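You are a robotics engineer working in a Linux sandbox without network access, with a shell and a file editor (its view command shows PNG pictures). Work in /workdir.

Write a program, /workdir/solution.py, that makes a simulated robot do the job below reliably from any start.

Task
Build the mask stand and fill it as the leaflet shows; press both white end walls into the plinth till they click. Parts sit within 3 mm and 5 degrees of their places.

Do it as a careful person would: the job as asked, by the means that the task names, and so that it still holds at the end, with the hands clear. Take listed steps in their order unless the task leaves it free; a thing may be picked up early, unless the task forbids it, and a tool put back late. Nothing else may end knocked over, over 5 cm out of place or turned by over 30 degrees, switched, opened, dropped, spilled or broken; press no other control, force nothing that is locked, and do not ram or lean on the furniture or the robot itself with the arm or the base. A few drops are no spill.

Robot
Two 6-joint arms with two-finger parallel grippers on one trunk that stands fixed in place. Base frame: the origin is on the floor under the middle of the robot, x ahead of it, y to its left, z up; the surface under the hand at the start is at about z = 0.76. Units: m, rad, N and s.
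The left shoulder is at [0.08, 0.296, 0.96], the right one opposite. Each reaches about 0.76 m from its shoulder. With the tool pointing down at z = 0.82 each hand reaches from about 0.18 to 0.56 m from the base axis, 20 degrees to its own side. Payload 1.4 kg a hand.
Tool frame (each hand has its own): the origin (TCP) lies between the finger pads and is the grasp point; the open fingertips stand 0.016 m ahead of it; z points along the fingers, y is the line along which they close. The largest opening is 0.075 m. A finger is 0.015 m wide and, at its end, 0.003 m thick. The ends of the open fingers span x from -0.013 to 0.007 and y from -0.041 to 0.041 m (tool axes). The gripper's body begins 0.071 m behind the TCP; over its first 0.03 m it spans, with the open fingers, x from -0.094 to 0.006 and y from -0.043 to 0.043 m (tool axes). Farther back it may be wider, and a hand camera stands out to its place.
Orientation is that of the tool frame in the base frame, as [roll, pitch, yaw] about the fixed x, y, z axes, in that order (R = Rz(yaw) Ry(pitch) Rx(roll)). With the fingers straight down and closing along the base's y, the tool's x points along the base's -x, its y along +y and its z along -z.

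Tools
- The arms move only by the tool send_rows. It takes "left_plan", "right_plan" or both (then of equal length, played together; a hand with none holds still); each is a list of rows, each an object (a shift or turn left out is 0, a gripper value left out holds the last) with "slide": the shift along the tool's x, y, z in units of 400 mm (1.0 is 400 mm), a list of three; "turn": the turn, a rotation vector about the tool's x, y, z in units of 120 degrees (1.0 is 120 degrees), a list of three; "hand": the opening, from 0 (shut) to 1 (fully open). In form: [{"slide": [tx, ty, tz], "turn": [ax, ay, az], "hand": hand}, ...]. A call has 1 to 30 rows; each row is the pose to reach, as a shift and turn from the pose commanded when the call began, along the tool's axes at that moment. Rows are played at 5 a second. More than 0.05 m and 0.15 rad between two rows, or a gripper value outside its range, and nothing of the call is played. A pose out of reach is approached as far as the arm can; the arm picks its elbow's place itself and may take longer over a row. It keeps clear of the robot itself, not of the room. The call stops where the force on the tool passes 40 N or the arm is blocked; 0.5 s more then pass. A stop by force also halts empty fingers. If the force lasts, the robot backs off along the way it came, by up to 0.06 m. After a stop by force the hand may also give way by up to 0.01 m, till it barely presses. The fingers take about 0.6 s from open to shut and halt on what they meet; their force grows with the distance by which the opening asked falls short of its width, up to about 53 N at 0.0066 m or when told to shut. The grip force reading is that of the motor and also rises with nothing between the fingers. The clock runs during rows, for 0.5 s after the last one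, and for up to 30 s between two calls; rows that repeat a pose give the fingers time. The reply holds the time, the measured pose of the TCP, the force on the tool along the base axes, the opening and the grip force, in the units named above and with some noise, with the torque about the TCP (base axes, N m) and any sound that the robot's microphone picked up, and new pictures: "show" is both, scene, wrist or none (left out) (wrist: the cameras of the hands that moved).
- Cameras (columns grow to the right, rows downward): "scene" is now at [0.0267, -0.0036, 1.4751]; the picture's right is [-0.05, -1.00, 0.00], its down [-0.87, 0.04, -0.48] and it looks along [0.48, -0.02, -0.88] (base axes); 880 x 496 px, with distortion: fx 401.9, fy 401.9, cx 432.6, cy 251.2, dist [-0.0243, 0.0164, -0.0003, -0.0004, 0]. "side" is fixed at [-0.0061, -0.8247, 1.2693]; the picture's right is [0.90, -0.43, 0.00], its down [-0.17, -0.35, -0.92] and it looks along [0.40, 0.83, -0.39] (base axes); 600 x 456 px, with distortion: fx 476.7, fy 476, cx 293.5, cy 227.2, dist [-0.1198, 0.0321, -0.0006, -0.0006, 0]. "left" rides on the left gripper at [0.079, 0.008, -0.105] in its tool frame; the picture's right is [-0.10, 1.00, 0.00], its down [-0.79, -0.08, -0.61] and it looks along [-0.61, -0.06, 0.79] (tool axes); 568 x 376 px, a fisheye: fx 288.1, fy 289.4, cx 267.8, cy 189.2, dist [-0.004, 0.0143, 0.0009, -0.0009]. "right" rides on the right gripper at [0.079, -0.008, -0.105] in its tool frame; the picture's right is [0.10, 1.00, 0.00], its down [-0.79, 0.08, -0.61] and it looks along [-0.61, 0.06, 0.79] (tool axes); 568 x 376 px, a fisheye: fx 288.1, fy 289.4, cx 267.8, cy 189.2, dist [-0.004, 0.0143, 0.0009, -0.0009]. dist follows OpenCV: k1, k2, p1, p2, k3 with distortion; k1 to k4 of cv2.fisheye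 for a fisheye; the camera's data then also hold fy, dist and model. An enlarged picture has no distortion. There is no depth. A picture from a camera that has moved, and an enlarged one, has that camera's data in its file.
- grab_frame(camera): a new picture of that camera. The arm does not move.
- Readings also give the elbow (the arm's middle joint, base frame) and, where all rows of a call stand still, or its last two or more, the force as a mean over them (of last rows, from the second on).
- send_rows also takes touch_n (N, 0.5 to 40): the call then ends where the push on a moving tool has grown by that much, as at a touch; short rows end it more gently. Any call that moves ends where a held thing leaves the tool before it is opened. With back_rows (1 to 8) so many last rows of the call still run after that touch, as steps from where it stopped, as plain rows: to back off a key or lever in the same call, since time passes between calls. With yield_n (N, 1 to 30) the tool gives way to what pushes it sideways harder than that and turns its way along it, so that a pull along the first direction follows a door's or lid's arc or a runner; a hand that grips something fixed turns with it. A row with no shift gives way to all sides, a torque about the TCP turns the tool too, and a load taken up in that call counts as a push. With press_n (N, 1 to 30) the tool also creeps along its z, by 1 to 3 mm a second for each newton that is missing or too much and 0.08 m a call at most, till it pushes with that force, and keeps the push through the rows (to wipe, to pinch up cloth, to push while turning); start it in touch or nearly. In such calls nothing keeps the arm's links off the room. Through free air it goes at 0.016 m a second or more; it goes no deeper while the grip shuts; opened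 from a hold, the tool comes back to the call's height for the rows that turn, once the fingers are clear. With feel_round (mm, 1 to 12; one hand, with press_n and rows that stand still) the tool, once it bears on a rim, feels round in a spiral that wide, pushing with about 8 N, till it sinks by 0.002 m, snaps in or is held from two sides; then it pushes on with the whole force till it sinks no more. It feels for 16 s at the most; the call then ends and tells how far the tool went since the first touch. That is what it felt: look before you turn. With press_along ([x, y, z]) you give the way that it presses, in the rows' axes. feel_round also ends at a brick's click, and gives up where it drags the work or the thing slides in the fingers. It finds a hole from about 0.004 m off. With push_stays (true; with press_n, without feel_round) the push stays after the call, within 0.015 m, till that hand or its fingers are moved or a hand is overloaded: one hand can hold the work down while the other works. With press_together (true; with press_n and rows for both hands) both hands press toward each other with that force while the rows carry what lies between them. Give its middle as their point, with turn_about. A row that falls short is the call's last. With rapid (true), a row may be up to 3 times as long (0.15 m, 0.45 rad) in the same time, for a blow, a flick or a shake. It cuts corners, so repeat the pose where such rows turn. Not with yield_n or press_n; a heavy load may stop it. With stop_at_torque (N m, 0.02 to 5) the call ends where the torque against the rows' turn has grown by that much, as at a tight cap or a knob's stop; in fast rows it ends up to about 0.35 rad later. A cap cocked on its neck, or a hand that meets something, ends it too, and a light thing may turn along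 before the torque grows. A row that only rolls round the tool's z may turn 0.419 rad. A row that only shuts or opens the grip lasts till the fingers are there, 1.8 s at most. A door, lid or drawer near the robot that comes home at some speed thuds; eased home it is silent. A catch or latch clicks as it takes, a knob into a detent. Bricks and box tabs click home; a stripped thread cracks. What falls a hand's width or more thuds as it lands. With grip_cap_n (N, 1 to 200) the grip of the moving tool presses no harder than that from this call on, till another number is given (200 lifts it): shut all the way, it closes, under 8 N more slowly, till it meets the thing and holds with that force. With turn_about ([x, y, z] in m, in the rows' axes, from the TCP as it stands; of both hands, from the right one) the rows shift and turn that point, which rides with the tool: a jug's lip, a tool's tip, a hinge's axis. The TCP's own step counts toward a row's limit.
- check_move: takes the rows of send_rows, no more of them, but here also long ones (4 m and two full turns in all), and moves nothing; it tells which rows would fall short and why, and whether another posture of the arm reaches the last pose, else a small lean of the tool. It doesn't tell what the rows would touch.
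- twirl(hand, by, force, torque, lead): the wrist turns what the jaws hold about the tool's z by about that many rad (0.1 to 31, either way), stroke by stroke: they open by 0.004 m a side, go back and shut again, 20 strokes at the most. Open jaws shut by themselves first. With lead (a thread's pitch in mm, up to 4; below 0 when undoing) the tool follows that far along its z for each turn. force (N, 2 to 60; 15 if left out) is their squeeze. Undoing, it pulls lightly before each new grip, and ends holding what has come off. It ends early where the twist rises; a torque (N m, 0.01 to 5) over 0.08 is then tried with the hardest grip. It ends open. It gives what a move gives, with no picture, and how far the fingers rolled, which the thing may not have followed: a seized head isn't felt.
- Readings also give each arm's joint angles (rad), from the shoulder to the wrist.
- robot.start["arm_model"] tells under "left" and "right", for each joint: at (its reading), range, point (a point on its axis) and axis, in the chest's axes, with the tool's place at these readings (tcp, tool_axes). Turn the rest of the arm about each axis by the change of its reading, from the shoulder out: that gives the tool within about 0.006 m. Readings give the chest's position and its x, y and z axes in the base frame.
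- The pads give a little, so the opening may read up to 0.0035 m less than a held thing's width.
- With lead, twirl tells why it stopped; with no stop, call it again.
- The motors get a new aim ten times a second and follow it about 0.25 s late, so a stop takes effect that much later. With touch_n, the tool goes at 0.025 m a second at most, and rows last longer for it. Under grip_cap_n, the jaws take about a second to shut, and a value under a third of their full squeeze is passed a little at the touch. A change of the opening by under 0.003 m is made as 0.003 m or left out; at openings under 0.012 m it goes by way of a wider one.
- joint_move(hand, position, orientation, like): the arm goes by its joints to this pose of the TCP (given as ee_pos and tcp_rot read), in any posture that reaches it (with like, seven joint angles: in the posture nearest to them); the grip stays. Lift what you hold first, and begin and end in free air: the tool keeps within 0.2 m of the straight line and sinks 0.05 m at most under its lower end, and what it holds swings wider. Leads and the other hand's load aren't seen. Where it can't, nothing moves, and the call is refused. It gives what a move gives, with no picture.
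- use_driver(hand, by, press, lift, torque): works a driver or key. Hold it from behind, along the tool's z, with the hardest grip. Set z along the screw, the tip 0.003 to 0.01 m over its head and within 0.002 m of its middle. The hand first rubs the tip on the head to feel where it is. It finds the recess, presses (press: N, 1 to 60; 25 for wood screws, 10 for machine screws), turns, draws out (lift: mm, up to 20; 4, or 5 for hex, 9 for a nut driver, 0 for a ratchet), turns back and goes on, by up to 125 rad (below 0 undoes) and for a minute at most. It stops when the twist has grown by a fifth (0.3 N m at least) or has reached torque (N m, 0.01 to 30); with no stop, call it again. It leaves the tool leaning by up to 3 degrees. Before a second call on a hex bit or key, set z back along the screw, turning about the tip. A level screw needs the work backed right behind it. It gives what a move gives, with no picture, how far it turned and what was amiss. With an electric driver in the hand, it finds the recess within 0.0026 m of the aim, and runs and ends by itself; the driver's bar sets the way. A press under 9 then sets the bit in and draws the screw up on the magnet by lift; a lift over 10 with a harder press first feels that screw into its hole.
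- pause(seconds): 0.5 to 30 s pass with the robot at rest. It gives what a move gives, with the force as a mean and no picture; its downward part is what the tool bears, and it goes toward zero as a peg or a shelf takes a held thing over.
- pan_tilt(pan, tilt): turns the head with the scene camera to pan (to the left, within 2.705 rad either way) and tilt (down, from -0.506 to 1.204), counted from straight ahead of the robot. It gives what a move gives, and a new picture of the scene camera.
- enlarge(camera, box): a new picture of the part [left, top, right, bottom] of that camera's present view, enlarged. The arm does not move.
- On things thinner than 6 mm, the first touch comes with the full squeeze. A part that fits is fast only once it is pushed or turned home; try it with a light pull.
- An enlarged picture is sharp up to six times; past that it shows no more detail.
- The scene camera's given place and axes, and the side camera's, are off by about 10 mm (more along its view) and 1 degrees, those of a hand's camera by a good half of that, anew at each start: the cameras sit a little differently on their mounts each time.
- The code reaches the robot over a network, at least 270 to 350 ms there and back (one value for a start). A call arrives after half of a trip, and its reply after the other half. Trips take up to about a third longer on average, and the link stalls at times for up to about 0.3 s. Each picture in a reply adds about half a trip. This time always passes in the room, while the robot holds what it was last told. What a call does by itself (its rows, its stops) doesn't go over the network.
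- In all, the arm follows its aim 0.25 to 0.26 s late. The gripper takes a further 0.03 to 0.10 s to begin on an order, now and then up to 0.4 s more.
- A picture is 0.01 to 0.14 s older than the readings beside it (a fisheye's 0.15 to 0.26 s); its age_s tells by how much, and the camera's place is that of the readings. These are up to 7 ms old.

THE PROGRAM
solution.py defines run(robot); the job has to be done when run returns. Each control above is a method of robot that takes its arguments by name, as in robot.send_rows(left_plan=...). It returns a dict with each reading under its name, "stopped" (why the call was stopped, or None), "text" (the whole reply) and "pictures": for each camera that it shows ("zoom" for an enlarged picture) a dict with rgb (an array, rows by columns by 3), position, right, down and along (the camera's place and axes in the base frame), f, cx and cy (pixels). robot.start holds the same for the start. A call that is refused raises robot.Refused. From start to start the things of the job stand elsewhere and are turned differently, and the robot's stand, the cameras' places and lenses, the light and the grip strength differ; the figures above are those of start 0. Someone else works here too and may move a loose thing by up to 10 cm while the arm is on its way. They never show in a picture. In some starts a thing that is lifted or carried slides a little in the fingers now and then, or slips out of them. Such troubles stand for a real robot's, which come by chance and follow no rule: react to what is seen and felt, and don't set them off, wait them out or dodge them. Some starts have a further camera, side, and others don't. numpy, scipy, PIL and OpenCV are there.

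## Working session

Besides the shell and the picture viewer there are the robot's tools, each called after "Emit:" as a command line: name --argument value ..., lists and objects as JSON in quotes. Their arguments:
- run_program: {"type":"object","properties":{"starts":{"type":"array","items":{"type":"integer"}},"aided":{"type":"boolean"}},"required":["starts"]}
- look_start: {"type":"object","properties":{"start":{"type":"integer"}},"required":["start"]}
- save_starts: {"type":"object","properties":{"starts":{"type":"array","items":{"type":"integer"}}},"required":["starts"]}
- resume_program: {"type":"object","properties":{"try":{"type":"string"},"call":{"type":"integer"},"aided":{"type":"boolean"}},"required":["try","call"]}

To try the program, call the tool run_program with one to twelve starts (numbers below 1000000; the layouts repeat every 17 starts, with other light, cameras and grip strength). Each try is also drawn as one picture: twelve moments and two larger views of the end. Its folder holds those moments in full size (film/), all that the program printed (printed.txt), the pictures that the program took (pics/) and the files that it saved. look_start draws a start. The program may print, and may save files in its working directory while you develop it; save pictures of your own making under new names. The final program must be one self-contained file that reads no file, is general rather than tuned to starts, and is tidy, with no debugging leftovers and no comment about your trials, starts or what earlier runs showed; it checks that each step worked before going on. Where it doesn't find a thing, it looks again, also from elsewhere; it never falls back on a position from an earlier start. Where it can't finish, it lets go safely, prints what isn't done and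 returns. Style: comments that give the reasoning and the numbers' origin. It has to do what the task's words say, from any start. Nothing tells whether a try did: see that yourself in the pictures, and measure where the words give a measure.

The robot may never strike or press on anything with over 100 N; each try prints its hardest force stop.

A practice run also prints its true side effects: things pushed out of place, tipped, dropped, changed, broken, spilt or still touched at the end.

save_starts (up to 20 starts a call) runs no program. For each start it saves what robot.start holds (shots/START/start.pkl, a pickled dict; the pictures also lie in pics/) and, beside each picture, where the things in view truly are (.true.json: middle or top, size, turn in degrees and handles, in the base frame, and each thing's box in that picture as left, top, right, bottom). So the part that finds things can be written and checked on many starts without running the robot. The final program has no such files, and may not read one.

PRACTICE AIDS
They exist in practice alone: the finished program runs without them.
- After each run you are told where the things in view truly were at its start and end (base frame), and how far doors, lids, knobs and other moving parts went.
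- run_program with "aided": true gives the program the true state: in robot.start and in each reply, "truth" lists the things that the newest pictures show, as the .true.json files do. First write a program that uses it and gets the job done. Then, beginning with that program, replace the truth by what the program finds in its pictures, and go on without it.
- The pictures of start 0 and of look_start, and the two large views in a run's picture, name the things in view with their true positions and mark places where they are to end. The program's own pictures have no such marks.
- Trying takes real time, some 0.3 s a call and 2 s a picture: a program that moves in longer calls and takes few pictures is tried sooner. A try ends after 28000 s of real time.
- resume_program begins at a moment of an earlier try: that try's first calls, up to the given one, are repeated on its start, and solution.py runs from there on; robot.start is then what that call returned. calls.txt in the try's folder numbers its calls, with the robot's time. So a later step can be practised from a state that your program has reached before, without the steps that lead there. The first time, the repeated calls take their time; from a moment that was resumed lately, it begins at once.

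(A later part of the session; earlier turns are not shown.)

```bash
cd /workdir; cat src/10_geometry.py src/20_kinematics.py src/30_shapes.py
```

```text
import re
from collections import Counter, namedtuple
from contextlib import suppress
from functools import cached_property
from itertools import pairwise, product

import cv2
import numpy as np
from scipy.sparse.csgraph import shortest_path
from scipy.spatial.transform import Rotation

# ------------------------------------------------------------------ poses
# A pose is a 4 x 4 matrix. Lengths are in metres; MM and DEG make small
# figures readable.

MM = 0.001
DEG = np.pi / 180
X, Y, Z = np.eye(3)


def turn(vector):
    """The rotation matrix of a rotation vector."""
    return cv2.Rodrigues(np.array(vector, float))[0]


def turn_vector(R):
    return Rotation.from_matrix(R[:3, :3]).as_rotvec()


def pose(R=np.eye(3), p=(0, 0, 0)):
    T = np.eye(4)
    T[:3, :3], T[:3, 3] = R[:3, :3], p
    return T


def at(x=0.0, y=0.0, z=0.0):
    return pose(p=(x, y, z))


def spin(axis, angle):
    return pose(turn(np.asarray(axis) * angle))


def inverse(T):
    return pose(T[:3, :3].T, -T[:3, :3].T @ T[:3, 3])


def apply(T, points):
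    return np.asarray(points) @ T[:3, :3].T + T[:3, 3]


def unit(v):
    return v / (np.linalg.norm(v, axis=-1, keepdims=True) + 1e-12)


def shifted(T, by):
    return pose(T, T[:3, 3] + by)


def nudged(T, step):
    """T shifted by step[:3] and turned about its own origin by step[3:]."""
    return pose(turn(step[3:]) @ T[:3, :3], T[:3, 3] + step[:3])


def gap(A, B):
    """The step that nudges A into B."""
    return np.r_[B[:3, 3] - A[:3, 3], turn_vector(B[:3, :3] @ A[:3, :3].T)]


def apart(A, B):
    """Distance and angle between two poses."""
    step = gap(A, B)
    return np.linalg.norm(step[:3]), np.linalg.norm(step[3:])


def line(A, B, shift, angle):
    """Poses from A (left out) to B, at most this shift and angle apart."""
    far, turned = apart(A, B)
    count = max(1, int(np.ceil(max(far / shift, turned / angle) - 1e-9)))
    step = gap(A, B)
    return [nudged(A, step * k / count) for k in range(1, count + 1)]


def heading(v):
    return np.arctan2(v[1], v[0])


def wrapped(angle):
    return (angle + np.pi) % (2 * np.pi) - np.pi


def angle_about(axis, a, b):
    """The signed angle from a to b (rows of vectors) about an axis."""
    return np.arctan2(np.sum(np.cross(a, b) * axis, -1), np.sum(a * b, -1))


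def rotated(v, axis, angle):
    """Rodrigues' formula for rows of vectors, axes and angles."""
    c, s = np.cos(angle)[..., None], np.sin(angle)[..., None]
    along = np.sum(axis * v, -1, keepdims=True) * axis
    return along + (v - along) * c + np.cross(axis, v) * s


# Fingers straight down, closing along y, the hand's camera toward the robot.
DOWN = pose(np.diag([-1.0, 1.0, -1.0]))
HALF_TURN = spin(Z, np.pi)


# ------------------------------------------------------------- kinematics

class Chain:
    """The joints of one arm, as robot.start["arm_model"] gives them.

    A swivel carries three parallel hinges (shoulder, elbow, wrist), then come
    a sideways hinge and the roll, whose axes cross. So the joint angles of a
    tool pose follow in closed form, for many poses at once.
    """

    USED = [0, 1, 3, 4, 5, 6]  # the model's third joint is a locked dummy

    def __init__(self, model, chest):
        self.rest = np.array(model["at"])[self.USED]
        self.limits = np.array(model["range"])[self.USED]
        self.points = apply(chest, np.array(model["point"])[self.USED])
        self.axes = unit(np.array(model["axis"])[self.USED] @ chest[:3, :3].T)
        axes = Rotation.from_matrix(np.array(model["tool_axes"]).T)
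        self.tool = chest @ pose(axes.as_matrix(), model["tcp"])
        self.shoulder = self.points[1]
        roll, axis = self.points[5], self.axes[5]
        self.cross = roll + axis * ((self.points[4] - roll) @ axis)
        self.cross_in_tool = apply(inverse(self.tool), self.cross)

    def forward(self, q):
        """The tool's pose for each row of joint angles."""
        T = self.tool
        turns = (np.reshape(q, (-1, 6)) - self.rest).T
        for point, axis, angle in zip(self.points[::-1], self.axes[::-1],
                                      turns[::-1]):
            step = np.tile(np.eye(4), (len(angle), 1, 1))
            step[:, :3, :3] = Rotation.from_rotvec(np.outer(angle, axis)).as_matrix()
            step[:, :3, 3] = point - step[:, :3, :3] @ point
            T = step @ T
        return T

    def jacobian(self, q):
        """How the tool is nudged by a turn of each joint."""
        here, *there = self.forward(q + 1e-4 * np.eye(7, 6, -1))
        return np.array([gap(here, T) for T in there]).T / 1e-4

    def solve(self, poses):
        """Joint angles, and the places of elbow, wrist and axis crossing."""
        T = np.asarray(poses).reshape(-1, 4, 4)
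        swivel, hinge = self.axes[0], self.axes[1]
        base, shoulder, elbow, wrist = self.points[:4]
        level = np.array([1.0, 1.0, 0.0])
        cross = T[:, :3, 3] + T[:, :3, :3] @ self.cross_in_tool
        q0 = angle_about(swivel, (self.cross - base) * level,
                         (cross - base) * level)
        # Everything else is worked out with the swivel turned back.
        ahead = rotated(T[:, :3, 2], swivel, -q0)
        side = rotated(T[:, :3, 0], swivel, -q0)
        aim = base + rotated(cross - base, swivel, -q0)
        pitch = angle_about(hinge, np.cross(hinge, self.tool[:3, 2]),
                            np.cross(hinge, ahead))
        aim = aim - rotated(self.cross - wrist, hinge, pitch) - shoulder
        upper, fore = elbow - shoulder, wrist - elbow
        a, b = np.linalg.norm(upper), np.linalg.norm(fore)
        cosine = (np.sum(aim ** 2, 1) - a * a - b * b) / (2 * a * b)
        bend = angle_about(hinge, upper, fore)
        q2 = np.sign(bend) * np.arccos(np.clip(cosine, -1, 1)) - bend
        q1 = angle_about(hinge, upper + rotated(fore, hinge, q2), aim)
        q3 = wrapped(pitch - q1 - q2)
        sideways = rotated(self.axes[4], hinge, pitch)
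        q4 = angle_about(sideways, rotated(self.tool[:3, 2], hinge, pitch),
                         ahead)
        rolled = rotated(rotated(self.tool[:3, 0], hinge, pitch), sideways, q4)
        q5 = angle_about(ahead * np.sign(self.axes[5] @ self.tool[:3, 2]),
                         rolled, side)
        signs = np.r_[1, np.sign(self.axes[1:4] @ hinge), 1, 1]
        q = self.rest + np.stack([q0, q1, q2, q3, q4, q5], 1) * signs
        q[:, 5] = wrapped(q[:, 5])
        links = [shoulder + rotated(upper, hinge, q1), shoulder + aim]
        links = [base + rotated(p - base, swivel, q0) for p in links]
        return q, np.stack(links + [cross], 1)

    def spare(self, q):
        """The least distance (rad) to a joint's limit; below 0 out of reach.
        A nearly straight elbow follows badly, so that counts as a limit too."""
        slack = np.minimum(q - self.limits[:, 0], self.limits[:, 1] - q)
        return np.minimum(slack.min(1), q[:, 2] - 0.45)


# ----------------------------------------------------------------- shapes

def crossed_boxes(boxes, points, eye):
    """The slab test: at which share of the way from each point to the eye
    does the line last leave a box? 0 where it crosses none."""
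    with np.errstate(divide="ignore", invalid="ignore"):
        t = (boxes[:, :, None] - points[:, None]) / (eye - points)[:, None]
    enter, leave = t.min(1).max(2), t.max(1).min(2)
    return np.where((enter < leave) & (enter < 1), leave, 0).max(0, initial=0)


class Shape:
    """A solid made of boxes less box-shaped cuts, with points on its edges.

    Boxes are (x0, x1, y0, y1, z0, z1) in millimetres. Edges are rounded with
    the radius given, which moves their place in a picture a little. Prints
    are straight borders of colour: two ends and the normal of their face.
    """

    SPACING = 1.5 * MM

    def __init__(self, solids, cuts=(), radius=0.5, prints=()):
        self.radius = radius * MM
        every = np.array(list(solids) + list(cuts), float).reshape(-1, 3, 2)
        grid = [np.unique(every[:, a]) for a in range(3)]
        full = np.zeros([len(g) - 1 for g in grid], bool)
        for k, box in enumerate(every):
            cells = [slice(*np.searchsorted(g, b)) for g, b in zip(grid, box)]
            full[tuple(cells)] = k < len(solids)
        grid = [g * MM for g in grid]
        self.low = np.array([g[0] for g in grid])
        self.high = np.array([g[-1] for g in grid])
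        self.size = self.high - self.low
        self.middle = (self.high + self.low) / 2
        self.bounds = np.array([self.low, self.high])
        self.boxes = self._merge(full, grid)
        self.hull = self.boxes if len(solids) > 1 else self.bounds  # cuts filled in
        rows = self._sample_edges(full, grid)
        for first, last, normal in np.array(prints, float):
            count = int(np.linalg.norm(last - first) * MM / self.SPACING)
            rows += [np.r_[p * MM, unit(last - first), normal, normal, False]
                     for p in np.linspace(first, last, count)]
        self.points, self.along, self.face_a, self.face_b, convex = np.split(
            np.array(rows), [3, 6, 9, 12], 1)
        self.convex = convex[:, 0] > 0
        # An evenly spread number for each point, to thin the points out by.
        self.rank = (np.arange(len(rows)) * 0.618034) % 1

    @staticmethod
    def _merge(full, grid):
        """Cover the filled cells with few boxes, for ray tests."""
        boxes, todo = [], full.copy()
        while todo.any():
            low = np.argwhere(todo)[0]
            high = low + 1
            for a in np.argsort(full.shape):
                while high[a] < full.shape[a]:
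                    more = high + np.eye(3, dtype=int)[a]
                    if not full[tuple(map(slice, low, more))].all():
                        break
                    high = more
            todo[tuple(map(slice, low, high))] = False
            boxes.append([[g[i] for g, i in zip(grid, end)]
                          for end in (low, high)])
        return np.array(boxes)

    def _sample_edges(self, full, grid):
        """An edge runs where one or three of four cells round it are full."""
        rows = []
        for a in range(3):
            b, c = (a + 1) % 3, (a + 2) % 3
            cells = np.pad(full.transpose(a, b, c), 1).astype(int)
            for j, k in np.ndindex(len(grid[b]), len(grid[c])):
                round_it = cells[:, j:j + 2, k:k + 2].reshape(-1, 4)
                kind = round_it @ [1, 2, 4, 8]
                ends = np.flatnonzero(np.diff(kind))
                for i, stop in zip(ends, ends[1:]):
                    four = round_it[i + 1]
                    if four.sum() not in (1, 3):
                        continue
                    convex = four.sum() == 1
                    odd = np.argmax(four == convex)
                    sign = -1 if convex else 1
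                    sides = (sign * (2 * (odd // 2) - 1) * np.eye(3)[b],
                             sign * (2 * (odd % 2) - 1) * np.eye(3)[c])
                    first = grid[a][i] + self.radius + 0.5 * MM
                    last = grid[a][stop] - self.radius - 0.5 * MM
                    count = max(1, int((last - first) / self.SPACING))
                    for t in (np.arange(count) + 0.5) / count:
                        p = np.zeros(3)
                        p[[a, b, c]] = (first + t * (last - first),
                                        grid[b][j], grid[c][k])
                        rows.append(np.r_[p, np.eye(3)[a], *sides, convex])
        return rows

    def outline(self, eye):
        """Where the rounded edges appear from an eye in the shape's frame,
        which of them face it, and which of those bound the silhouette."""
        ray = unit(eye - self.points)
        a = np.sum(ray * self.face_a, 1)
        b = np.sum(ray * self.face_b, 1)
        out = unit(self.face_a + self.face_b)
        # A face seen almost edge-on is too thin to show both of its edges.
        rim = self.convex & (np.minimum(a, b) < 0.02)
        facing = np.where(self.convex, np.maximum(a, b) > 0.02,
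                          np.minimum(a, b) > 0.1)
        if self.radius >= 2 * MM:  # so round an edge is sharp only in outline
            facing &= rim | ~self.convex
        across = unit(np.cross(ray, self.along))
        across *= np.sign(np.sum(across * out, 1))[:, None]
        bulge = np.where(rim[:, None], across, out) - self.face_a - self.face_b
        points = self.points + self.radius * self.convex[:, None] * bulge
        return points, out, facing, rim

    def hides(self, points, eye):
        """Whether the solid lies between an eye and each of the points."""
        return crossed_boxes(self.boxes, points[None], eye[None, None]) > 0

    def distance(self, points):
        """Distance of points from the solid; below 0 inside one of its boxes."""
        d = np.maximum(self.boxes[:, 0, None] - points,
                       points - self.boxes[:, 1, None])
        outside = np.linalg.norm(np.maximum(d, 0), axis=2)
        return (outside + np.minimum(d.max(2), 0)).min(0)


class Wire(Shape):
    """Lines (in millimetres) that show from wherever the camera is."""

    def __init__(self, lines):
        rows = [np.r_[p, unit(b - a)] for points in np.array(lines) * MM
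                for a, b in zip(points, points[1:])
                for p in np.linspace(a, b, 12)[1:-1]]
        self.points, self.along = np.split(np.array(rows), 2, 1)
        self.rank = np.zeros(len(rows))

    def outline(self, eye):
        every = np.ones(len(self.points), bool)
        return self.points, 0 * self.points, every, every


def block(thick, long, z0, z1, x=0.0, y=0.0):
    return (x - thick / 2, x + thick / 2, y - long / 2, y + long / 2, z0, z1)
```

```bash
cd /workdir; cat src/35_parts.py src/50_clearance.py src/65_route.py src/70_bench.py
```

```text
def bundle_shape(long, high):
    """A bundle has a 32 mm paper band round its middle, and a white hem
    along the top 7.5 % of its faces."""
    prints = []
    for side in (-1, 1):
        prints.append([(-13, 16 * side, high), (13, 16 * side, high), Z])
        for x in (-16, 16):
            prints += [[(x, 16 * side, 4), (x, 16 * side, high - 4), X * x / 16],
                       [(x, 18 * side, 0.925 * high), (x, (long / 2 - 4) * side, 0.925 * high),
                        X * x / 16]]
    return Shape([block(32, long, 0, high)], radius=2, prints=prints)


# The parts, measured by fitting these models to close-ups. Each stands on its
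# origin, with its thickness along x and its length along y.
SLOT_Y, SLOT_FLOOR, PLINTH_TOP = 98, 8, 22
GROOVE_X = 47
PLINTH = Shape([block(128, 232, 0, PLINTH_TOP)],
               [block(113, 15, SLOT_FLOOR, PLINTH_TOP, y=y)
                for y in (-SLOT_Y, SLOT_Y)])
WALL = Shape([block(14, 112, 0, 130)],
             [block(4, 5.2, 14, 130, x, y)
              for x in (-5, 5) for y in (-GROOVE_X, 0, GROOVE_X)]
             + [block(14, 13.2, 120, 130)])
RAIL = Shape([block(12, 236, 0, 44)],
             [block(12, 15.2, 0, 11, y=y) for y in (-SLOT_Y, SLOT_Y)])
PANELS = {colour: Shape([block(4, 189, 0, high)])
          for colour, high in (("blue", 70), ("orange", 58), ("green", 46))}
BUNDLES = {"blue": bundle_shape(175, 92), "yellow": bundle_shape(150, 85)}
# The parts board has its origin in the middle of its top. Its wooden blocks
# are the panels' rack and the holders for the walls and the rail.
BOARD_THICK = 10.5
BOARD = Shape([block(310, 680, -BOARD_THICK, 0)])
BLOCKS = Shape(
    [(x0, x1, y - 8, y + 8, 0, 16) for y in (175, 300)
     for x0, x1 in ((-134, -117.5), (-112.5, -62.5), (-57.5, -7.5), (-2.5, 14))]
    + [(-75, -45, y0, y1, 0, 16) for y0, y1 in ((-182.5, -166.5), (-267.5, -197.5))]
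    + [block(14, 16, 0, 16, x, y) for x in (88.5, 115.5) for y in (-160, -260)],
    radius=1)
TABLE_Z, TABLE_EDGE = 0.76, 0.15
BOARD_Z = TABLE_Z + BOARD_THICK * MM
# The outline of the fully open fingers, as the hand's own camera shows it.
FINGERS = Wire([[(x, side * (37.5 + y), z) for x, y, z in points]
                for side in (-1, 1) for points in (
                    ((7, 1.8, 15.2), (7, 6.4, -11.3), (6, 19, -41)),
                    ((6.1, -0.7, 16.2), (-3.8, -0.9, 15.8), (-13, -0.6, 6.8)))])
# The leaflet leans back by 27 degrees on an easel; its origin is at its foot.
LEAFLET = Shape([(0, 3, -210, 210, 0, 297)])
LEAFLET_LEAN = 27 * DEG


# -------------------------------------------------------------- clearance

def corners_of(boxes):
    return np.array(boxes, float).reshape(-1, 3, 2).transpose(0, 2, 1) * MM


# The hand in its tool frame (mm), taken from pictures of it: the carriage and
# the motor, and the camera with its strut.
HAND_BODY = corners_of([(-94, 6, -45, 45, -92, -71), (-76, -12, -32, 32, -195, -92)])
HAND_CAMERA = corners_of([(-12, 75, -11, 11, -129, -116), (68, 104, -22, 22, -132, -97)])
# The table; and the robot's mast, trunk, crossbeam and arm bases, as far as
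# its own guard keeps the hands away from them.
FIXTURES = corners_of([(TABLE_EDGE / MM, 1500, -1500, 1500, 700, TABLE_Z / MM),
                       (-60, 90, -70, 70, 0, 1600), (-60, 120, -130, 130, 0, 1000),
                       (-60, 100, -300, 300, 0, 900),
                       (0, 125, 265, 335, 0, 1000), (0, 125, -335, -265, 0, 1000)])


def finger_boxes(opening):
    """The two wedge-shaped fingers, in steps."""
    half = opening / 2 / MM
    steps = ((8, 16, -9, 3.5), (0, 8, -14, 5), (-12, 0, -20, 7), (-26, -12, -28, 13),
             (-41, -26, -42, 20), (-56, -41, -65, 25), (-71, -56, -90, 28))
    return corners_of([(x0, 7, *sorted((s * half, s * (half + thick))), z0, z1)
                       for s in (-1, 1) for z0, z1, x0, thick in steps])


def hand_boxes(opening):
    return np.vstack([finger_boxes(opening), HAND_BODY, HAND_CAMERA])


class Boxes:
    """Oriented boxes: for each of several moments, the same set of them."""

    def __init__(self, middles, axes, halves):
        self.middles, self.axes = middles, axes
        self.halves = np.broadcast_to(halves, middles.shape)

    @classmethod
    def riding(cls, poses, corners):
        """Boxes (low and high corner) that ride with each of the poses."""
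        T = np.asarray(poses).reshape(-1, 4, 4)
        corners = np.asarray(corners).reshape(-1, 2, 3)
        middles = corners.mean(1) @ T[:, :3, :3].transpose(0, 2, 1)
        axes = np.repeat(T[:, None, :3, :3], len(corners), 1)
        return cls(middles + T[:, None, :3, 3], axes,
                   (corners[:, 1] - corners[:, 0]) / 2)

    @classmethod
    def join(cls, sets):
        return cls(*(np.concatenate([getattr(s, name) for s in sets], 1)
                     for name in ("middles", "axes", "halves")))

    def clearance(self, fixed, enough=0.04):
        """For each moment, the least gap to a fixed set of boxes, by the
        separating-axis test. Gaps over `enough` aren't told apart."""
        least = np.full(len(self.middles), enough)
        between = fixed.middles[0] - self.middles[:, :, None]
        local = np.einsum("nabi,bij->nabj", between, fixed.axes[0])
        rough = (np.linalg.norm(np.maximum(abs(local) - fixed.halves[0], 0), axis=3)
                 - np.linalg.norm(self.halves, axis=2)[..., None])
        n, a, b = np.nonzero(rough < enough)
        A = self.axes[n, a].transpose(0, 2, 1)
        B = fixed.axes[0, b].transpose(0, 2, 1)
        crossed = np.cross(A[:, :, None], B[:, None]).reshape(-1, 9, 3)
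        ways = unit(np.concatenate([A, B, crossed], 1))
        gaps = abs(ways @ between[n, a, b, :, None])
        for axes, halves in ((A, self.halves[n, a]), (B, fixed.halves[0, b])):
            gaps -= abs(ways @ axes.transpose(0, 2, 1)) @ halves[..., None]
        gaps[np.linalg.norm(ways, axis=2) < 0.5] = -1
        np.minimum.at(least, n, gaps.max((1, 2), initial=-1))
        return least

    def crossed(self, points, eye):
        """As crossed_boxes, for the boxes of the first moment."""
        local = np.einsum("bpi,bij->bpj", np.vstack([eye, points])
                          - self.middles[0, :, None], self.axes[0])
        ends = np.stack([-self.halves[0], self.halves[0]], 1)
        return crossed_boxes(ends, local[:, 1:], local[:, :1])


# ------------------------------------------------------------------ routes

SWING = np.array([0.5, 0.5, 0.4, 0.25, 0.2, 0.12])  # tool's metres per rad


class Route:
    """A way for an arm from where it is to a pose of its hand: the shortest
    one through random postures that keeps clear, checked lazily."""

    # Fast moves stray by up to 10 mm and slow ones by half of that.
    MARGINS = (25 * MM, 14 * MM)

    def __init__(self, arm, goal, obstacles, opening):
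        self.arm, self.goal = arm, goal
        self.obstacles, self.opening = obstacles, opening
        self.ends = np.vstack([arm.q, arm.joints([goal])])
        if arm.chain.spare(self.ends)[1] < -0.01:
            raise Trouble(f"the {arm.side} arm can't reach that far")
        self.end_room = self.room(self.ends)
        self.rng = np.random.default_rng(0)
        for self.margin in self.MARGINS:
            self.corners = self.search()
            if self.corners is not None:
                return
        raise Trouble(f"the {arm.side} arm finds no clear way")

    def room(self, q):
        arm = self.arm
        hands = arm.calibration.hands(q)
        boxes = [arm.boxes(hands, self.opening)]
        if arm.load:
            boxes.append(Boxes.riding(hands @ inverse(arm.grip),
                                      arm.load.shape.bounds))
        return Boxes.join(boxes).clearance(self.obstacles)

    def clear(self, q):
        """The ends may be close to things; from there on the gap has to grow."""
        away = np.linalg.norm((q[:, None] - self.ends) * SWING, axis=2)
        needed = (self.end_room - 0.25 * abs(self.end_room) - MM + 0.1 * away).min(1)
        return self.room(q) >= np.minimum(needed, self.margin)

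    @staticmethod
    def between(a, b):
        count = int(np.linalg.norm((b - a) * SWING) / 0.01) + 2
        return np.linspace(a, b, count)

    def exits(self):
        """Postures on straight lines from both ends, to get out of narrows."""
        hands = []
        for T in (self.arm.hand, self.goal):
            across = unit(T[:3, 1] * [1, 1, 0])
            ways = [Z] + [unit(rotated(across, Z, np.array(k * 90 * DEG)) + rise * Z)
                          for k in range(4) for rise in (0, 1)]
            hands += [shifted(T, far * way) for way in ways for far in (0.035, 0.07, 0.11)]
        return self.arm.joints(hands)

    def postures(self, spread, count=200):
        """Poses above the straight way, and postures scattered round them."""
        arm, start, (first, last) = self.arm, self.arm.hand, self.ends
        shares = np.clip(self.rng.uniform(-0.5, 1.5, count), 0, 1)
        lifts = self.rng.uniform(0, 0.2, count)
        step = gap(start, self.goal)
        q = arm.joints([shifted(nudged(start, share * step), lift * Z)
                        for share, lift in zip(shares, lifts)])
        lost = arm.chain.spare(q) < -0.5
        q[lost] = first + np.outer(shares[lost], last - first)
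        q += self.rng.normal(0, spread, q.shape) / np.maximum(SWING, 0.4)
        return np.clip(q, *(arm.chain.limits + [0.06, -0.06]).T)

    def passable(self, a, b):
        return self.clear(self.between(a, b)).all()

    def search(self):
        if self.passable(*self.ends):
            return self.ends
        nodes, checked = self.ends, {}
        for spread in (0, 0.01, 0.04, 0.1, 0.2):
            more = self.postures(spread) if spread else self.exits()
            more = more[self.arm.chain.spare(more) > 0.05]
            nodes = np.vstack([nodes, more[self.clear(more)][:70]])
            lengths = np.linalg.norm((nodes[:, None] - nodes) * SWING, axis=2)
            near = lengths.argsort(1).argsort(1) <= 12
            lengths *= near | near.T
            for _ in range(300):
                for leg, good in checked.items():
                    lengths[leg] *= good
                before = shortest_path(lengths, indices=0, return_predecessors=True)[1]
                way = [1]
                while way[0] > 0:
                    way.insert(0, before[way[0]])
                if way[0] < 0:
                    break
                legs = list(zip(way, way[1:]))
                for a, b in legs:
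                    if (a, b) not in checked:
                        checked[a, b] = checked[b, a] = self.passable(nodes[a], nodes[b])
                if all(checked[leg] for leg in legs):
                    return self.shortened(nodes[way])
        return None

    def shortened(self, corners):
        if len(corners) <= 2:
            return corners
        k = next((k for k in range(len(corners) - 1, 1, -1)
                  if self.passable(corners[0], corners[k])), 1)
        return np.vstack([corners[:1], self.shortened(corners[k:])])

    def rows(self, pace):
        """Joint angles row by row: slow at the corners and where it is tight."""
        rows = []
        for a, b in zip(self.corners, self.corners[1:]):
            q = self.between(a, b)
            gone = np.linalg.norm((q - a) * SWING, axis=1)
            ramp = np.sqrt(0.02 * (np.minimum(gone, gone[-1] - gone) + 0.003))
            tight = np.maximum(1.5 * (self.room(q) - 7 * MM), 0.007)
            speed = np.minimum(np.minimum(ramp, tight), pace)
            time = np.r_[0, np.cumsum(np.diff(gone) / np.minimum(speed[1:], speed[:-1]))]
            ticks = np.linspace(0, time[-1], int(time[-1]) + 2)[1:]
            rows.append(a + np.outer(np.interp(ticks, time, np.linspace(0, 1, len(q))), b - a))
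        return np.vstack(rows)


# --------------------------------------------------------------- the bench

class Part(Body):
    """A thing on the table. A part of the stand has a place in the plinth's
    frame, and may go in either way round. It clears the stand at `entry`
    above that place, and meets its close fit at `mouth` (millimetres)."""

    click_force = None  # what it took to click a wall home
    origin = None       # where it was taken from
    drop = 0.0          # how far above its place it is to be let go

    def __init__(self, name, shape, place=None, entry=0, either_way=False, mouth=None):
        super().__init__(name, shape)
        self.place, self.either_way = place, either_way
        self.entry, self.mouth = entry * MM, (mouth or entry) * MM

    @property
    def corners(self):
        ends = np.array(np.meshgrid(*self.shape.bounds.T)).reshape(3, -1).T
        return apply(self.T, ends)


def upright(T, z):
    """The pose stood up straight at a height, facing the same way."""
    return at(*T[:2, 3], z) @ spin(Z, heading(T[:3, 1]) - 90 * DEG)


class Bench:
    """What is known of the things on the table, and the means to look."""

    HAND_BOX = [120, 0, 420, 200]  # the fingers and all that lies ahead of them
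    WIDE_BOX = [70, 0, 470, 265]

    def __init__(self, robot):
        self.robot = Listener(robot)
        self.arms = self.left, self.right = [Arm(self.robot, side)
                                             for side in ("left", "right")]
        self.rng = np.random.default_rng(0)
        self.lens = robot.start["pictures"]["scene"]
        self.head = Body("scene camera", T=camera_pose(self.lens))
        self.board, self.blocks = Part("board", BOARD), Part("blocks", BLOCKS)
        self.leaflet = Part("leaflet", LEAFLET)
        self.leaflet.landmark = False  # its model is rough, and it may get nudged
        self.plinth = Part("plinth", PLINTH)
        self.blocks.carrier, self.blocks.local = self.board, at()
        top = PLINTH_TOP * MM
        self.walls = [Part(f"{side} wall", WALL,
                           at(0, y * MM, SLOT_FLOOR * MM) @ spin(Z, 90 * DEG), 14, True)
                      for side, y in (("left", SLOT_Y), ("right", -SLOT_Y))]
        # The middle grooves begin at the floor of the rail's notch.
        self.panels = [Part(f"{colour} panel", PANELS[colour], at(x * MM, 0, top), 116,
                            mouth=116 if x else 106)
                       for colour, x in (("blue", GROOVE_X), ("orange", 0),
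                                         ("green", -GROOVE_X))]
        self.bundles = [Part(f"{colour} bundle", BUNDLES[colour], at(x * MM, 0, top),
                             entry, True)
                        for colour, x, entry in (("yellow", -GROOVE_X / 2, 62),
                                                 ("blue", GROOVE_X / 2, 116))]
        self.rail = Part("header rail", RAIL, at(z=117 * MM), 21, True, 11)
        self.steps = self.walls, self.panels, self.bundles, [self.rail]
        self.parts = sum(self.steps, [])
        self.pops = 0  # how many had been heard when the walls were last pressed

    @property
    def things(self):
        every = [self.board, self.blocks, self.plinth, self.leaflet] + self.parts
        return [thing for thing in every if thing.T is not None]

    def other(self, arm):
        return self.left if arm is self.right else self.right

    def holder(self, part):
        return next((arm for arm in self.arms if arm.load is part), None)

    def on_plinth(self, part):
        """Whether a part's middle is over the plinth."""
        middle = apply(inverse(self.plinth.T) @ part.T, part.shape.middle)
        return (abs(middle[:2]) < PLINTH.high[:2]).all()

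    def obstacles(self, arm, but=(), parked=False):
        """All that an arm has to keep clear of; the other arm as well, unless
        that is going to be parked."""
        sets = [Boxes.riding(thing.T, thing.shape.hull) for thing in self.things
                if thing is not arm.load and thing not in but]
        sets.append(Boxes.riding(at(), FIXTURES))
        # Whatever is piled up beside the board is taken to be 160 mm high on
        # its left and 40 mm on its right.
        if self.board.T is not None:
            sets.append(Boxes.riding(self.board.T, corners_of(
                [(-250, 500, 430, 900, -10, 150), (100, 500, -900, -370, -10, 20)])))
        other = self.other(arm)
        if not parked:
            sets.append(other.boxes(other.hand, other.opening))
        return Boxes.join(sets)

    def travel(self, arm, goal, opening=None):
        """Take the hand to a pose by a clear way."""
        if arm.adrift:
            arm.regain()
        arm.leftover = np.zeros(6)
        route = Route(arm, goal, self.obstacles(arm), max(arm.opening, opening or 0))
        arm.follow(route.rows(0.03 if arm.load else 0.045), opening=opening)

    def park(self, arm):
        """Put the arm out of the way and out of the scene camera's view."""
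        side = 1 if arm is self.left else -1
        height, tilt = (1.1, 35) if arm.load else (1.03, 15)
        home = (at(0.27, side * 0.47, height) @ spin(Z, side * 35 * DEG)
                @ spin(Y, -tilt * DEG) @ DOWN)
        if apart(arm.hand, home)[0] > 0.05:
            self.travel(arm, home)

    def hand_view(self, arm, box=HAND_BOX):
        reply = self.robot.call("enlarge", camera=arm.side, box=box)
        arm.camera.T = arm.hand @ arm.mount
        view = View(reply["pictures"]["zoom"], arm.camera)
        other = self.other(arm)
        view.blockers = Boxes.join([
            Boxes.riding(arm.hand, np.vstack([finger_boxes(arm.opening), HAND_BODY])),
            other.boxes(other.hand, other.opening)])
        return view

    def head_view(self, points=None, margin=12):
        """The scene camera's picture, enlarged to fit some points if given."""
        lens = self.lens
        size = np.array(lens["rgb"].shape[1::-1])
        middle = half = size / 2
        if points is not None:
            local = apply(inverse(self.head.T), points)
            rays = local[:, :2] / local[:, 2:]
            rays *= 1 + lens["dist"][0] * np.sum(rays ** 2, 1, keepdims=True)
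            pixels = lens["f"] * rays + [lens["cx"], lens["cy"]]
            span = np.ptp(pixels, axis=0) + 2 * margin
            half = size * np.clip(max(span / size), 1 / 6, 1) / 2
            middle = np.clip((pixels.max(0) + pixels.min(0)) / 2, half, size - half)
        box = np.r_[middle - half, middle + half].round().astype(int).tolist()
        reply = self.robot.call("enlarge", camera="scene", box=box)
        view = View(reply["pictures"]["zoom"], self.head)
        view.blockers = Boxes.join([a.boxes(a.hand, a.opening) for a in self.arms])
        return view

    def board_view(self):
        """The board with a rim round it, a wide one on the far side."""
        return self.head_view(apply(self.board.T, [
            (x, y, z) for x, z in ((-0.19, 0), (0.3, 0.1)) for y in (-0.38, 0.38)]))

    def stand_view(self, part):
        return self.head_view(np.vstack([part.corners, self.plinth.corners]))

    def aim_head(self, view, doubt):
        """Fit the scene camera, which may be off by 10 mm and a degree, and
        with it all known things; these stay on the level they rest on."""
        free = [t for t in self.things if not t.carrier]
        for doubt, tries in ((doubt, 200), (0.2, 30)):
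            priors = [self.prior(thing, 7 * doubt) for thing in free]
            fit = Fit([view], self.things, self.things, free + [self.head],
                      priors + [Prior(self.head, self.head.T, 10 * doubt, doubt)], tries)
        return fit

    def calibrate_mount(self, arm, view):
        """Find where the camera sits on the hand, from the open fingers."""
        camera = Body("camera", T=arm.mount)
        fingers = Body("fingers", FINGERS, np.eye(4))
        view.camera, blockers, view.blockers = camera, view.blockers, None
        fit = Fit([view], [fingers], [], [camera],
                  [Prior(camera, arm.mount, (4, 4, 6), 0.6)], tries=200)
        view.camera, view.blockers = arm.camera, blockers
        if fit.support()[1] < 0.6:
            return False
        arm.mount = camera.T
        return True

    def locate_hand(self, arm, view):
        """Fit the hand's camera to the things whose poses are known."""
        known = [thing for thing in self.things if thing is not arm.load]
        guess, best = arm.camera.T, (-1, 0, None)
        mm, deg = arm.calibration.doubt(arm.q)
        for attempt, widen in enumerate((1.3, 3, 2, 2)):
            arm.camera.T = guess if attempt < 2 else best[2]
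            Fit([view], known, self.things, [arm.camera],
                [Prior(arm.camera, arm.camera.T, widen * mm, widen * deg)],
                200 if attempt or deg > 1 else 40)
            fit = Fit([view], known, self.things, [arm.camera],
                      [Prior(arm.camera, arm.camera.T, 2, 0.5)], 16)
            count, share = fit.support()
            if share > best[0] + 0.03 * attempt:
                best = share, count, arm.camera.T
            # True fits find three quarters of their edges or more.
            if best[0] > 0.72 or count < 80:
                break
        share, count, arm.camera.T = best
        return share > 0.4 and count > 80

    def prior(self, thing, loose=1):
        """Where a thing should be now, given where it was last seen."""
        T, slide = thing.T, 2 * loose
        if thing.carrier is self.plinth:
            return Prior(thing, thing.local, 1, 0.7, anchor=self.plinth)
        if thing in (self.plinth, self.board):
            return Prior(thing, upright(T, BOARD_Z), (slide, slide, 0.1), (0.03, 0.03, 1))
        for floor in (BOARD_Z, TABLE_Z, BOARD_Z + PLINTH_TOP * MM):
            if T[2, 2] > 0.997 and abs(T[2, 3] - floor) < 4 * MM:
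                return Prior(thing, upright(T, floor), (slide, slide, 0.3), (0.2, 0.8, 1))
        corners = thing.corners
        low = corners[corners[:, 2] < corners[:, 2].min() + 3 * MM].mean(0)
        for floor in (BOARD_Z, TABLE_Z):
            if abs(low[2] - floor) < 4 * MM:
                return Prior(thing, at(z=floor - low[2]) @ T, (slide, slide, 0.5), 1.5,
                             about=inverse(T) @ at(*low))
        return Prior(thing, T, slide, 1.5)

    def load_prior(self, arm, loose, slide):
        """The pads fix a held part's plane; within that plane it can slide."""
        across = abs(arm.grip[:3, 1]) > 0.7
        return Prior(arm.load, inverse(arm.camera.T) @ arm.load.T,
                     np.where(across, 0.7 * loose, slide),
                     np.where(across, slide, 0.5 * loose), arm.camera, at(*arm.grip[:3, 3]))

    def follow_load(self, arm, views, loose):
        """Look for the held part ever further from where it was in the
        fingers. A farther find has to match clearly better."""
        held = arm.camera.T @ inverse(arm.grip @ arm.mount)
        best = -1, held
        for slide in (2, 5, 10, 10):
            arm.load.T = held if slide < 10 else best[1]
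            share = Fit(views, [arm.load], self.things, [arm.load],
                        [self.load_prior(arm, loose, slide)], 15 * slide).support()[1]
            if share > best[0] + 0.05:
                best = share, arm.load.T
        arm.load.T = best[1]

    def look(self, arm, focus=(), overhead=None, loose=1):
        """Look with the hand's camera, and with the scene camera at the
        points given; update the hand, its load and the things in focus."""
        views = [self.hand_view(arm)]
        if not self.locate_hand(arm, views[0]):
            arm.camera.T = arm.hand @ arm.mount
        free = [arm.camera] + list(focus)
        priors = [Prior(arm.camera, arm.camera.T, 2, 0.5)]
        priors += [self.prior(thing) for thing in focus]
        if overhead is not None:
            views.append(self.head_view(overhead))
            free.append(self.head)
            priors.append(Prior(self.head, self.head.T, 0.5, 0.05))
        if arm.load:
            self.follow_load(arm, views, loose)
            free.append(arm.load)
            priors.append(self.load_prior(arm, 1, 2))
        fit = Fit(views, self.things, self.things, free, priors)
        arm.saw_hand_at(arm.camera.T @ inverse(arm.mount))
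        if arm.load:
            arm.grip = inverse(arm.load.T) @ arm.hand
        return fit
```

```bash
cd /workdir; cat src/80_grips.py src/85_survey.py
```

```text
# ------------------------------------------------------------------- grips

REACH_MARGIN = 0.09  # rad; the sag and the tremor need about half of it
# A finger seen from the side, in millimetres along the tool's x and z.
FINGER_SIDE = np.vstack([np.linspace(a, b, 20) for a, b in pairwise(
    [(7, 0, -12), (7, 0, 16), (-4, 0, 16), (-13, 0, 7), (-20, 0, -12)])]) * MM

# Ways to hold a part: the hand's poses in the part's frame and what each of
# them costs, the part's width between the fingers, and the most play that
# these can have on either side.
Grips = namedtuple("Grips", "holds costs width play")


def face_grips(shape, edges, depths, pitch, slants):
    """Grips on a part's two faces over some of its edges (0 is the top, 180
    the foot), so many millimetres deep and apart. The hand may slant within
    the part's plane."""
    holds, costs = [], []
    for edge in edges:
        frame = at(*shape.middle) @ spin(X, edge * DEG)
        _, long, high = abs(frame[:3, :3]) @ shape.size / 2 / MM
        end = (round(long) - 15) // pitch * pitch
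        for y, depth, slant, side in product(range(-end, end + 1, pitch), depths,
                                             slants, (-90, 90)):
            if depth < 2 * high - 20:
                holds.append(frame @ at(0, y * MM, (high - depth) * MM)
                             @ spin(X, slant * DEG) @ spin(Z, side * DEG) @ DOWN)
                costs.append((slant / 45) ** 2 + (y / 60) ** 2 + ((depth - 18) / 25) ** 2)
    holds, costs = np.array(holds), np.array(costs)
    hand = Boxes.riding(holds, np.vstack([HAND_BODY, HAND_CAMERA]))
    clear = hand.clearance(Boxes.riding(at(), shape.bounds), 0.01) > 5 * MM
    return Grips(holds[clear], costs[clear], shape.size[0], 0.012)


def flat_grips(part):
    """Pinches on the edges of a part that lies flat, with the fingertips 1 mm
    above its underside: across its height, or with one finger in a notch."""
    shape, thick = part.shape, part.shape.size[0]
    down = -np.sign(part.T[2, 0]) * X
    # Each pinch: its spots (y, z in mm), its axis, width and play, and the way
    # along z to the floor of its notch, which the finger stops 2 mm short of.
    pinches = [([(y, shape.middle[2] / MM) for y in range(-75, 76, 15)],
                Z, shape.size[2], 0.008, 0)]
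    if shape is RAIL:
        pinches.append(([(-111.8, 9), (111.8, 9)], Y, 12.4 * MM, 5 * MM, 1))
    if shape is WALL:
        pinches.append(([(-31.3, 122), (31.3, 122)], Y, 49.4 * MM, 4 * MM, -1))
    for spots, axis, width, play, inward in pinches:
        holds, costs = [], []
        for (y, z), side, slant in product(spots, (-1, 1), range(-60, 61, 10)):
            R = np.c_[np.cross(side * axis, down), side * axis, down] @ turn(Y * slant * DEG)
            finger = FINGER_SIDE @ R.T
            depths = finger @ down
            touching = finger[depths > depths.max() - thick]
            aside = (inward * (touching[:, 2] * inward).max() * Z if inward
                     else touching[:, 1].mean() * Y)
            holds.append(pose(R, np.array([0, y, z]) * MM - aside
                              + down * (thick / 2 - MM - depths.max())))
            # A thin part swings in the fingers unless it is held near its middle.
            costs.append((slant / 45) ** 2 + abs(y) * MM / (5 * thick))
        if width < Arm.WIDEST:
            yield Grips(np.array(holds), np.array(costs), width,
                        min(play, (Arm.WIDEST - width) / 2))


def awkwardness(arm, hands, opening, obstacles, least_gap=1.5 * MM, margin=REACH_MARGIN):
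    """A cost for each pose of the hand, which grows as it nears the arm's
    limits or an obstacle, and is infinite where it comes too near."""
    spare = arm.spare(hands)
    cost = np.full(len(hands), np.inf)
    can = np.flatnonzero(spare > margin)
    for some in np.array_split(can, len(can) // 200 + 1):
        if len(some):
            room = arm.boxes(hands[some], opening).clearance(obstacles, 0.02) / MM
            tight = np.where(room > 1, 4 / np.maximum(room, 1), 5 - room)
            cost[some] = np.where(room * MM > least_gap, 0.07 / spare[some] + tight, np.inf)
    return cost


def roomiest_opening(hand, width, obstacles, play=0.012):
    """The opening at which the fingers keep farthest both from the part
    between them and from all round it. (Under 12 mm they open wider first.)"""
    plays = np.minimum(np.array([4, 6, 8, 10, 12]) * MM, play)
    openings = np.clip(width + 2 * plays, 0.014, Arm.WIDEST)
    rooms = [Boxes.riding(hand, finger_boxes(opening)).clearance(obstacles)[0]
             for opening in openings]
    return openings[np.argmax(np.minimum(plays, rooms))]


def way_out(arm, hand, opening, obstacles, far):
    """A pose from which the fingers can come in straight, and to which they
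    can leave: back along the tool, straight up, or something in between. At
    the end of the arm's reach, a shorter way has to do."""
    for share in (1, 0.7, 0.45):
        ends = [shifted(hand, share * far * unit(up * Z - (1 - up) * hand[:3, 2]))
                for up in (0, 0.35, 0.7, 1)]
        costs = [awkwardness(arm, np.array(line(hand, end, 0.01, 1)), opening,
                             obstacles, -1, 0.04).sum() for end in ends]
        if min(costs) < np.inf:
            break
    return ends[np.argmin(costs)]


def leaning(holds, degrees):
    """The same grips with the hand leaning across the part's plane."""
    closings = spin(Y, degrees * DEG) @ holds
    closings[..., :3, 3] = holds[..., :3, 3]
    return closings


class Plan:
    """What it costs either hand to take a part, to pass it on and to place
    it. Where one hand takes it well and the other places it well, or where
    it has to be taken by its edges, it goes from hand to hand."""

    HANDOVER = 2.0  # about what a grip at a slant of 60 degrees costs

    def __init__(self, bench, part, failures=0):
        self.bench, self.part, self.failures = bench, part, failures
        self.obstacles = {arm: bench.obstacles(arm, [part], parked=True) for arm in bench.arms}
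        # Where the hand doesn't fit between the walls, a panel may be let go a
        # little early: it is deep in its grooves by then, and slides home.
        self.places = list(product([part.place] + [part.place @ HALF_TURN] * part.either_way,
                                   (0, 0.015, 0.03) if part in bench.panels else (0,)))
        self.fine = face_grips(part.shape, [0], (-1, 4, 12, 22, 35), 15, range(-70, 71, 10))
        self.coarse = face_grips(part.shape, [0], (12, 22, 35), 30, range(-60, 61, 20))
        self.between = face_grips(part.shape, (0, 90, 180, 270), [22], 30, range(-40, 41, 20))

    def summed(self, arm, stops, **limits):
        """Half the awkwardness of each grip over some stops of the hand."""
        costs = np.zeros(len(stops[0][0]))
        for hands, opening in stops:
            can = np.isfinite(costs)
            if can.any():
                costs[can] += awkwardness(arm, hands[can], opening,
                                          self.obstacles[arm], **limits) / 2
        return costs

    def placing(self, arm, holds, **limits):
        """The cost of each grip for each way that the part may be placed."""
        part = self.part
        return np.array([drop / 0.025 + self.summed(arm, [
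            (at(z=z) @ self.bench.plinth.T @ place @ holds, part.shape.size[0] + 0.006)
            for z in (drop, part.entry / 2, part.entry + 0.02)], **limits)
            for place, drop in self.places])

    def taking(self, arm, grips, lean=0, lift=0.0):
        hands = at(z=lift) @ self.part.T @ leaning(grips.holds, lean)
        # Inside the stand the fingers have little room to open.
        play = min(grips.play, 0.004 if self.bench.on_plinth(self.part) else 0.008)
        costs = self.summed(arm, [(hands, grips.width + 2 * play),
                                  (at(z=0.025) @ hands, grips.width)],
                            least_gap=-MM if lift else 1.5 * MM)
        if lean:
            # The more the hand leans, the deeper the far finger has to get hold.
            room = self.part.shape.high[1:] - abs(grips.holds[:, 1:3, 3])
            costs[(room < np.array([25, 0.85 * abs(lean)]) * MM).any(1)] = np.inf
        # After failures, chance has a say, so that the same grip isn't tried for ever.
        return costs + (lean / 15) ** 2 + self.bench.rng.random(len(hands)) * self.failures / 2

    @cached_property
    def finishing(self):
        return {arm: self.fine.costs + self.placing(arm, self.fine.holds).min(0)
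                for arm in self.bench.arms}

    def passing(self, hold, width, options):
        """The cost of going on by each of the other hand's options (grips and
        their costs), next to a hand that holds the part so."""
        holds, costs = options
        there = Boxes.riding(hold, hand_boxes(width + 0.016))
        room = np.minimum(*(Boxes.riding(holds @ at(z=-back), hand_boxes(
            self.fine.width + 0.024)).clearance(there) for back in (0, 0.05)))
        return self.HANDOVER + costs + np.where(room > 0.015, 0.01 / room.clip(0.015), np.inf)

    @cached_property
    def options(self):
        """For each arm, grips in which it may be handed the part, and the cost
        from there on: first those to hand it back from, then those to place it."""
        last, options = {}, {}
        for arm, costs in self.finishing.items():
            best = np.argsort(costs)[:120]
            last[arm] = self.fine.holds[best], costs[best]
        for arm, (holds, costs) in last.items():
            back = [self.passing(hold, self.fine.width, last[self.bench.other(arm)]).min()
                    for hold in self.between.holds] + self.between.costs / 2
            options[arm] = np.vstack([self.between.holds, holds]), np.r_[back, costs]
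        return options

    def first_grip(self):
        """The arm that is to take the part, the set of grips, the one to use
        and the lean of the hand as it closes. A bundle is free to rock, and
        swings into line with a leaning hand."""
        part, bench = self.part, self.bench
        stands = part.T[2, 2] > 0.7
        leans = (0, -12, 12, -24, 24, -36, 36) if part in bench.bundles else (0,)
        least, choice = np.inf, None
        for arm, lean in product(bench.arms if stands else [], leans[:3]):
            costs = self.finishing[arm] + self.taking(arm, self.fine, lean)
            if costs.min() < least:
                least, choice = costs.min(), (arm, self.fine, self.fine.holds[costs.argmin()], lean)
        for grips, arm, lean in product([self.coarse] if stands else flat_grips(part),
                                        bench.arms if least > self.HANDOVER + 1 else [], leans):
            # The floor has to be touched, so clearance is judged a bit above.
            costs = self.taking(arm, grips, lean, 0 if stands else 0.006)
            costs += grips.costs * (0.2 if stands else 0.5)
            for k in np.argsort(costs):
                if costs[k] + self.HANDOVER + 1 >= least:
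                    break
                cost = costs[k] + self.passing(grips.holds[k], grips.width,
                                               self.options[bench.other(arm)]).min()
                if cost < least:
                    least, choice = cost, (arm, grips, grips.holds[k], lean)
        print("plan", part.name, "%.1f" % least)
        if not choice:
            raise Trouble(f"no hand can take the {part.name} to its place")
        return choice

    def meeting(self, giver):
        """The other hand's grip, and a pose of the part in the free space over
        the board at which both arms have reach to spare and keep apart; or None."""
        bench, part, taker = self.bench, self.part, self.bench.other(giver)
        holds = self.options[taker][0]
        costs = self.passing(giver.grip, giver.width, self.options[taker])
        poses = np.tile(np.eye(4), (30000, 1, 1))
        poses[:, :3, :3] = Rotation.random(len(poses), random_state=bench.rng).as_matrix()
        poses[:, :3, 3] = bench.rng.uniform((0.3, -0.15, 0.98), (0.5, 0.15, 1.1), (len(poses), 3))
        poses = poses @ at(*-part.shape.middle)
        for k in np.argsort(costs)[:min(12, np.isfinite(costs).sum())]:
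            hands = [(arm, poses @ grip @ at(z=-back)) for back in (0, 0.065)
                     for arm, grip in ((giver, giver.grip), (taker, holds[k]))]
            spare = np.min([arm.spare(T) for arm, T in hands], 0)
            # Hands that point down keep the board in their cameras' view.
            ease = np.where(spare > 0.2, 0.3 / spare.clip(0.2), np.inf) + sum(
                T[:, 2, 2] for _, T in hands[:2])
            for n in np.argsort(ease)[:min(400, np.isfinite(ease).sum())]:
                boxes = [arm.boxes(T[n], 0.05) for arm, T in hands]
                boxes.append(Boxes.riding(poses[n], part.shape.bounds))
                if (Boxes.join(boxes).clearance(self.obstacles[giver])[0] > 0.03
                        and boxes[0].clearance(Boxes.join(boxes[1:4:2]))[0] > 0.012):
                    return holds[k], poses[n]
        return None


# ---------------------------------------------------------------- surveying

def identify(bench, thing, view):
    """Search one view for a thing. Its pose is set, or left None."""
    thing.T = None
    board, is_part = bench.board, thing in bench.parts
    rolls = [0, 90 * DEG] if is_part else [LEAFLET_LEAN * (thing is bench.leaflet)]
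    near = ((bench.plinth, 0.06) if thing is board
            else None if board.T is None else (board, 0.2 if is_part else 0.3))
    search = Search(view, thing, bench.things, board)
    bodies = [view.camera, bench.plinth, thing]
    before = best = [body.T for body in bodies]
    highest = 0
    for guess in search.candidates(rolls, near, bench.rng):
        set_poses(bodies, before[:2] + [guess])
        if thing is board:
            fit = bench.aim_head(view, 1)
        else:
            riders = [t for t in bench.things if thing in (t, t.carrier)]
            fit = Fit([view], riders, bench.things, [thing], [bench.prior(thing)])
        (count, share), (odds, hue) = fit.support(), search.judge(thing.T)
        print("cand", thing.name, count, "%.2f %.0f %.2f" % (share, odds, hue), thing.T[:3, 3] / MM)
        # Real finds reach at least a third more than these limits.
        if (count > 45 and share > (0.6 if is_part else 0.45) and hue > 0.3
                and odds > 28 and odds * share * hue > highest):
            highest, best = odds * share * hue, [body.T for body in bodies]
    set_poses(bodies, best)
    return highest > 0


def look_at(bench, arm, target):
    """Hold the open hand well above all parts, its camera on a point."""
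    bearing = heading(target - arm.chain.shoulder)
    hands = np.array([at(*target) @ spin(Z, bearing + yaw * DEG) @ spin(Y, -tilt * DEG)
                      @ DOWN @ at(0.045, 0, -0.23)
                      for yaw in (0, -25, 25) for tilt in (20, 30, 10, 40, 0)])
    bench.park(bench.other(arm))
    costs = awkwardness(arm, hands, arm.WIDEST, bench.obstacles(arm), 15 * MM)
    if costs.min() == np.inf:
        raise Trouble(f"the {arm.side} hand can't look there")
    bench.travel(arm, hands[np.argmin(costs + 0.02 * np.arange(len(hands)))], arm.WIDEST)


def find_board(bench):
    """Find the plinth, the board under it and the leaflet behind them; turn
    the head if they are not in view."""
    for aim in (None, (0, 1.0), (0.4, 0.9), (-0.4, 0.9), (0, 0.7)):
        if aim:
            reply = bench.robot.call("pan_tilt", pan=aim[0], tilt=aim[1])
            bench.lens = reply["pictures"]["scene"]
            bench.head.T = camera_pose(bench.lens)
        view = bench.head_view()
        if identify(bench, bench.plinth, view) and identify(bench, bench.board, view):
            identify(bench, bench.leaflet, view)
            return
    raise Trouble("the plinth and its board are not to be seen")


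def get_ready(bench):
    """Find everything, and learn how cameras and arms sit in the room."""
    for arm in bench.arms:
        bench.park(arm)
    find_board(bench)
    view = bench.board_view()
    bench.aim_head(view, 0.3)
    for part in bench.panels + bench.walls + bench.bundles + [bench.rail]:
        identify(bench, part, view)
    bench.aim_head(view, 0.2)
    for arm, side in zip(bench.arms, (1, -1)):
        for y in (0.06, 0.14, 0):
            with suppress(Trouble):
                look_at(bench, arm, apply(bench.plinth.T, [0, side * y, 0]))
                if bench.calibrate_mount(arm, bench.hand_view(arm)):
                    break
        bench.look(arm, [bench.plinth])


def drop_stale(bench, view):
    """Follow the loose things that have shifted, and forget those that are
    gone. What is mostly hidden tells nothing."""
    for thing in [bench.plinth] + bench.parts:
        if thing.T is None or thing.carrier or bench.holder(thing):
            continue
        seen = [t for t in bench.things if thing in (t, t.carrier)]
        for prior in (Prior(thing, thing.T, 0.01, 0.01), bench.prior(thing, 2)):
            count, share = Fit([view], seen, bench.things, [thing], [prior]).support()
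            if share > 0.6 or count < 30:
                break
        else:
            print("stale", thing.name, count, share)
            thing.T = None


def survey(bench):
    """Bring all poses up to date. What the scene camera can't find is looked
    for with the hands' cameras, along both sides of the board."""
    for arm in bench.arms:
        bench.park(arm)
    view = bench.board_view()
    drop_stale(bench, view)

    def search(view):
        for thing in [bench.plinth] + bench.parts:
            if thing.local is None:
                identify(bench, thing, view)
        return all(thing.local is not None for thing in [bench.plinth] + bench.parts)

    if search(view):
        return
    for x, y in ((0, -0.3), (0.17, -0.1), (0.17, 0.1), (0.05, 0.28), (-0.1, 0.05), (-0.15, -0.2)):
        arm = bench.left if y > 0 else bench.right
        if arm.load:
            continue
        with suppress(Trouble):
            look_at(bench, arm, apply(bench.board.T, [x, y, 0]))
            bench.look(arm)
            if search(bench.hand_view(arm, bench.WIDE_BOX)):
                return
```

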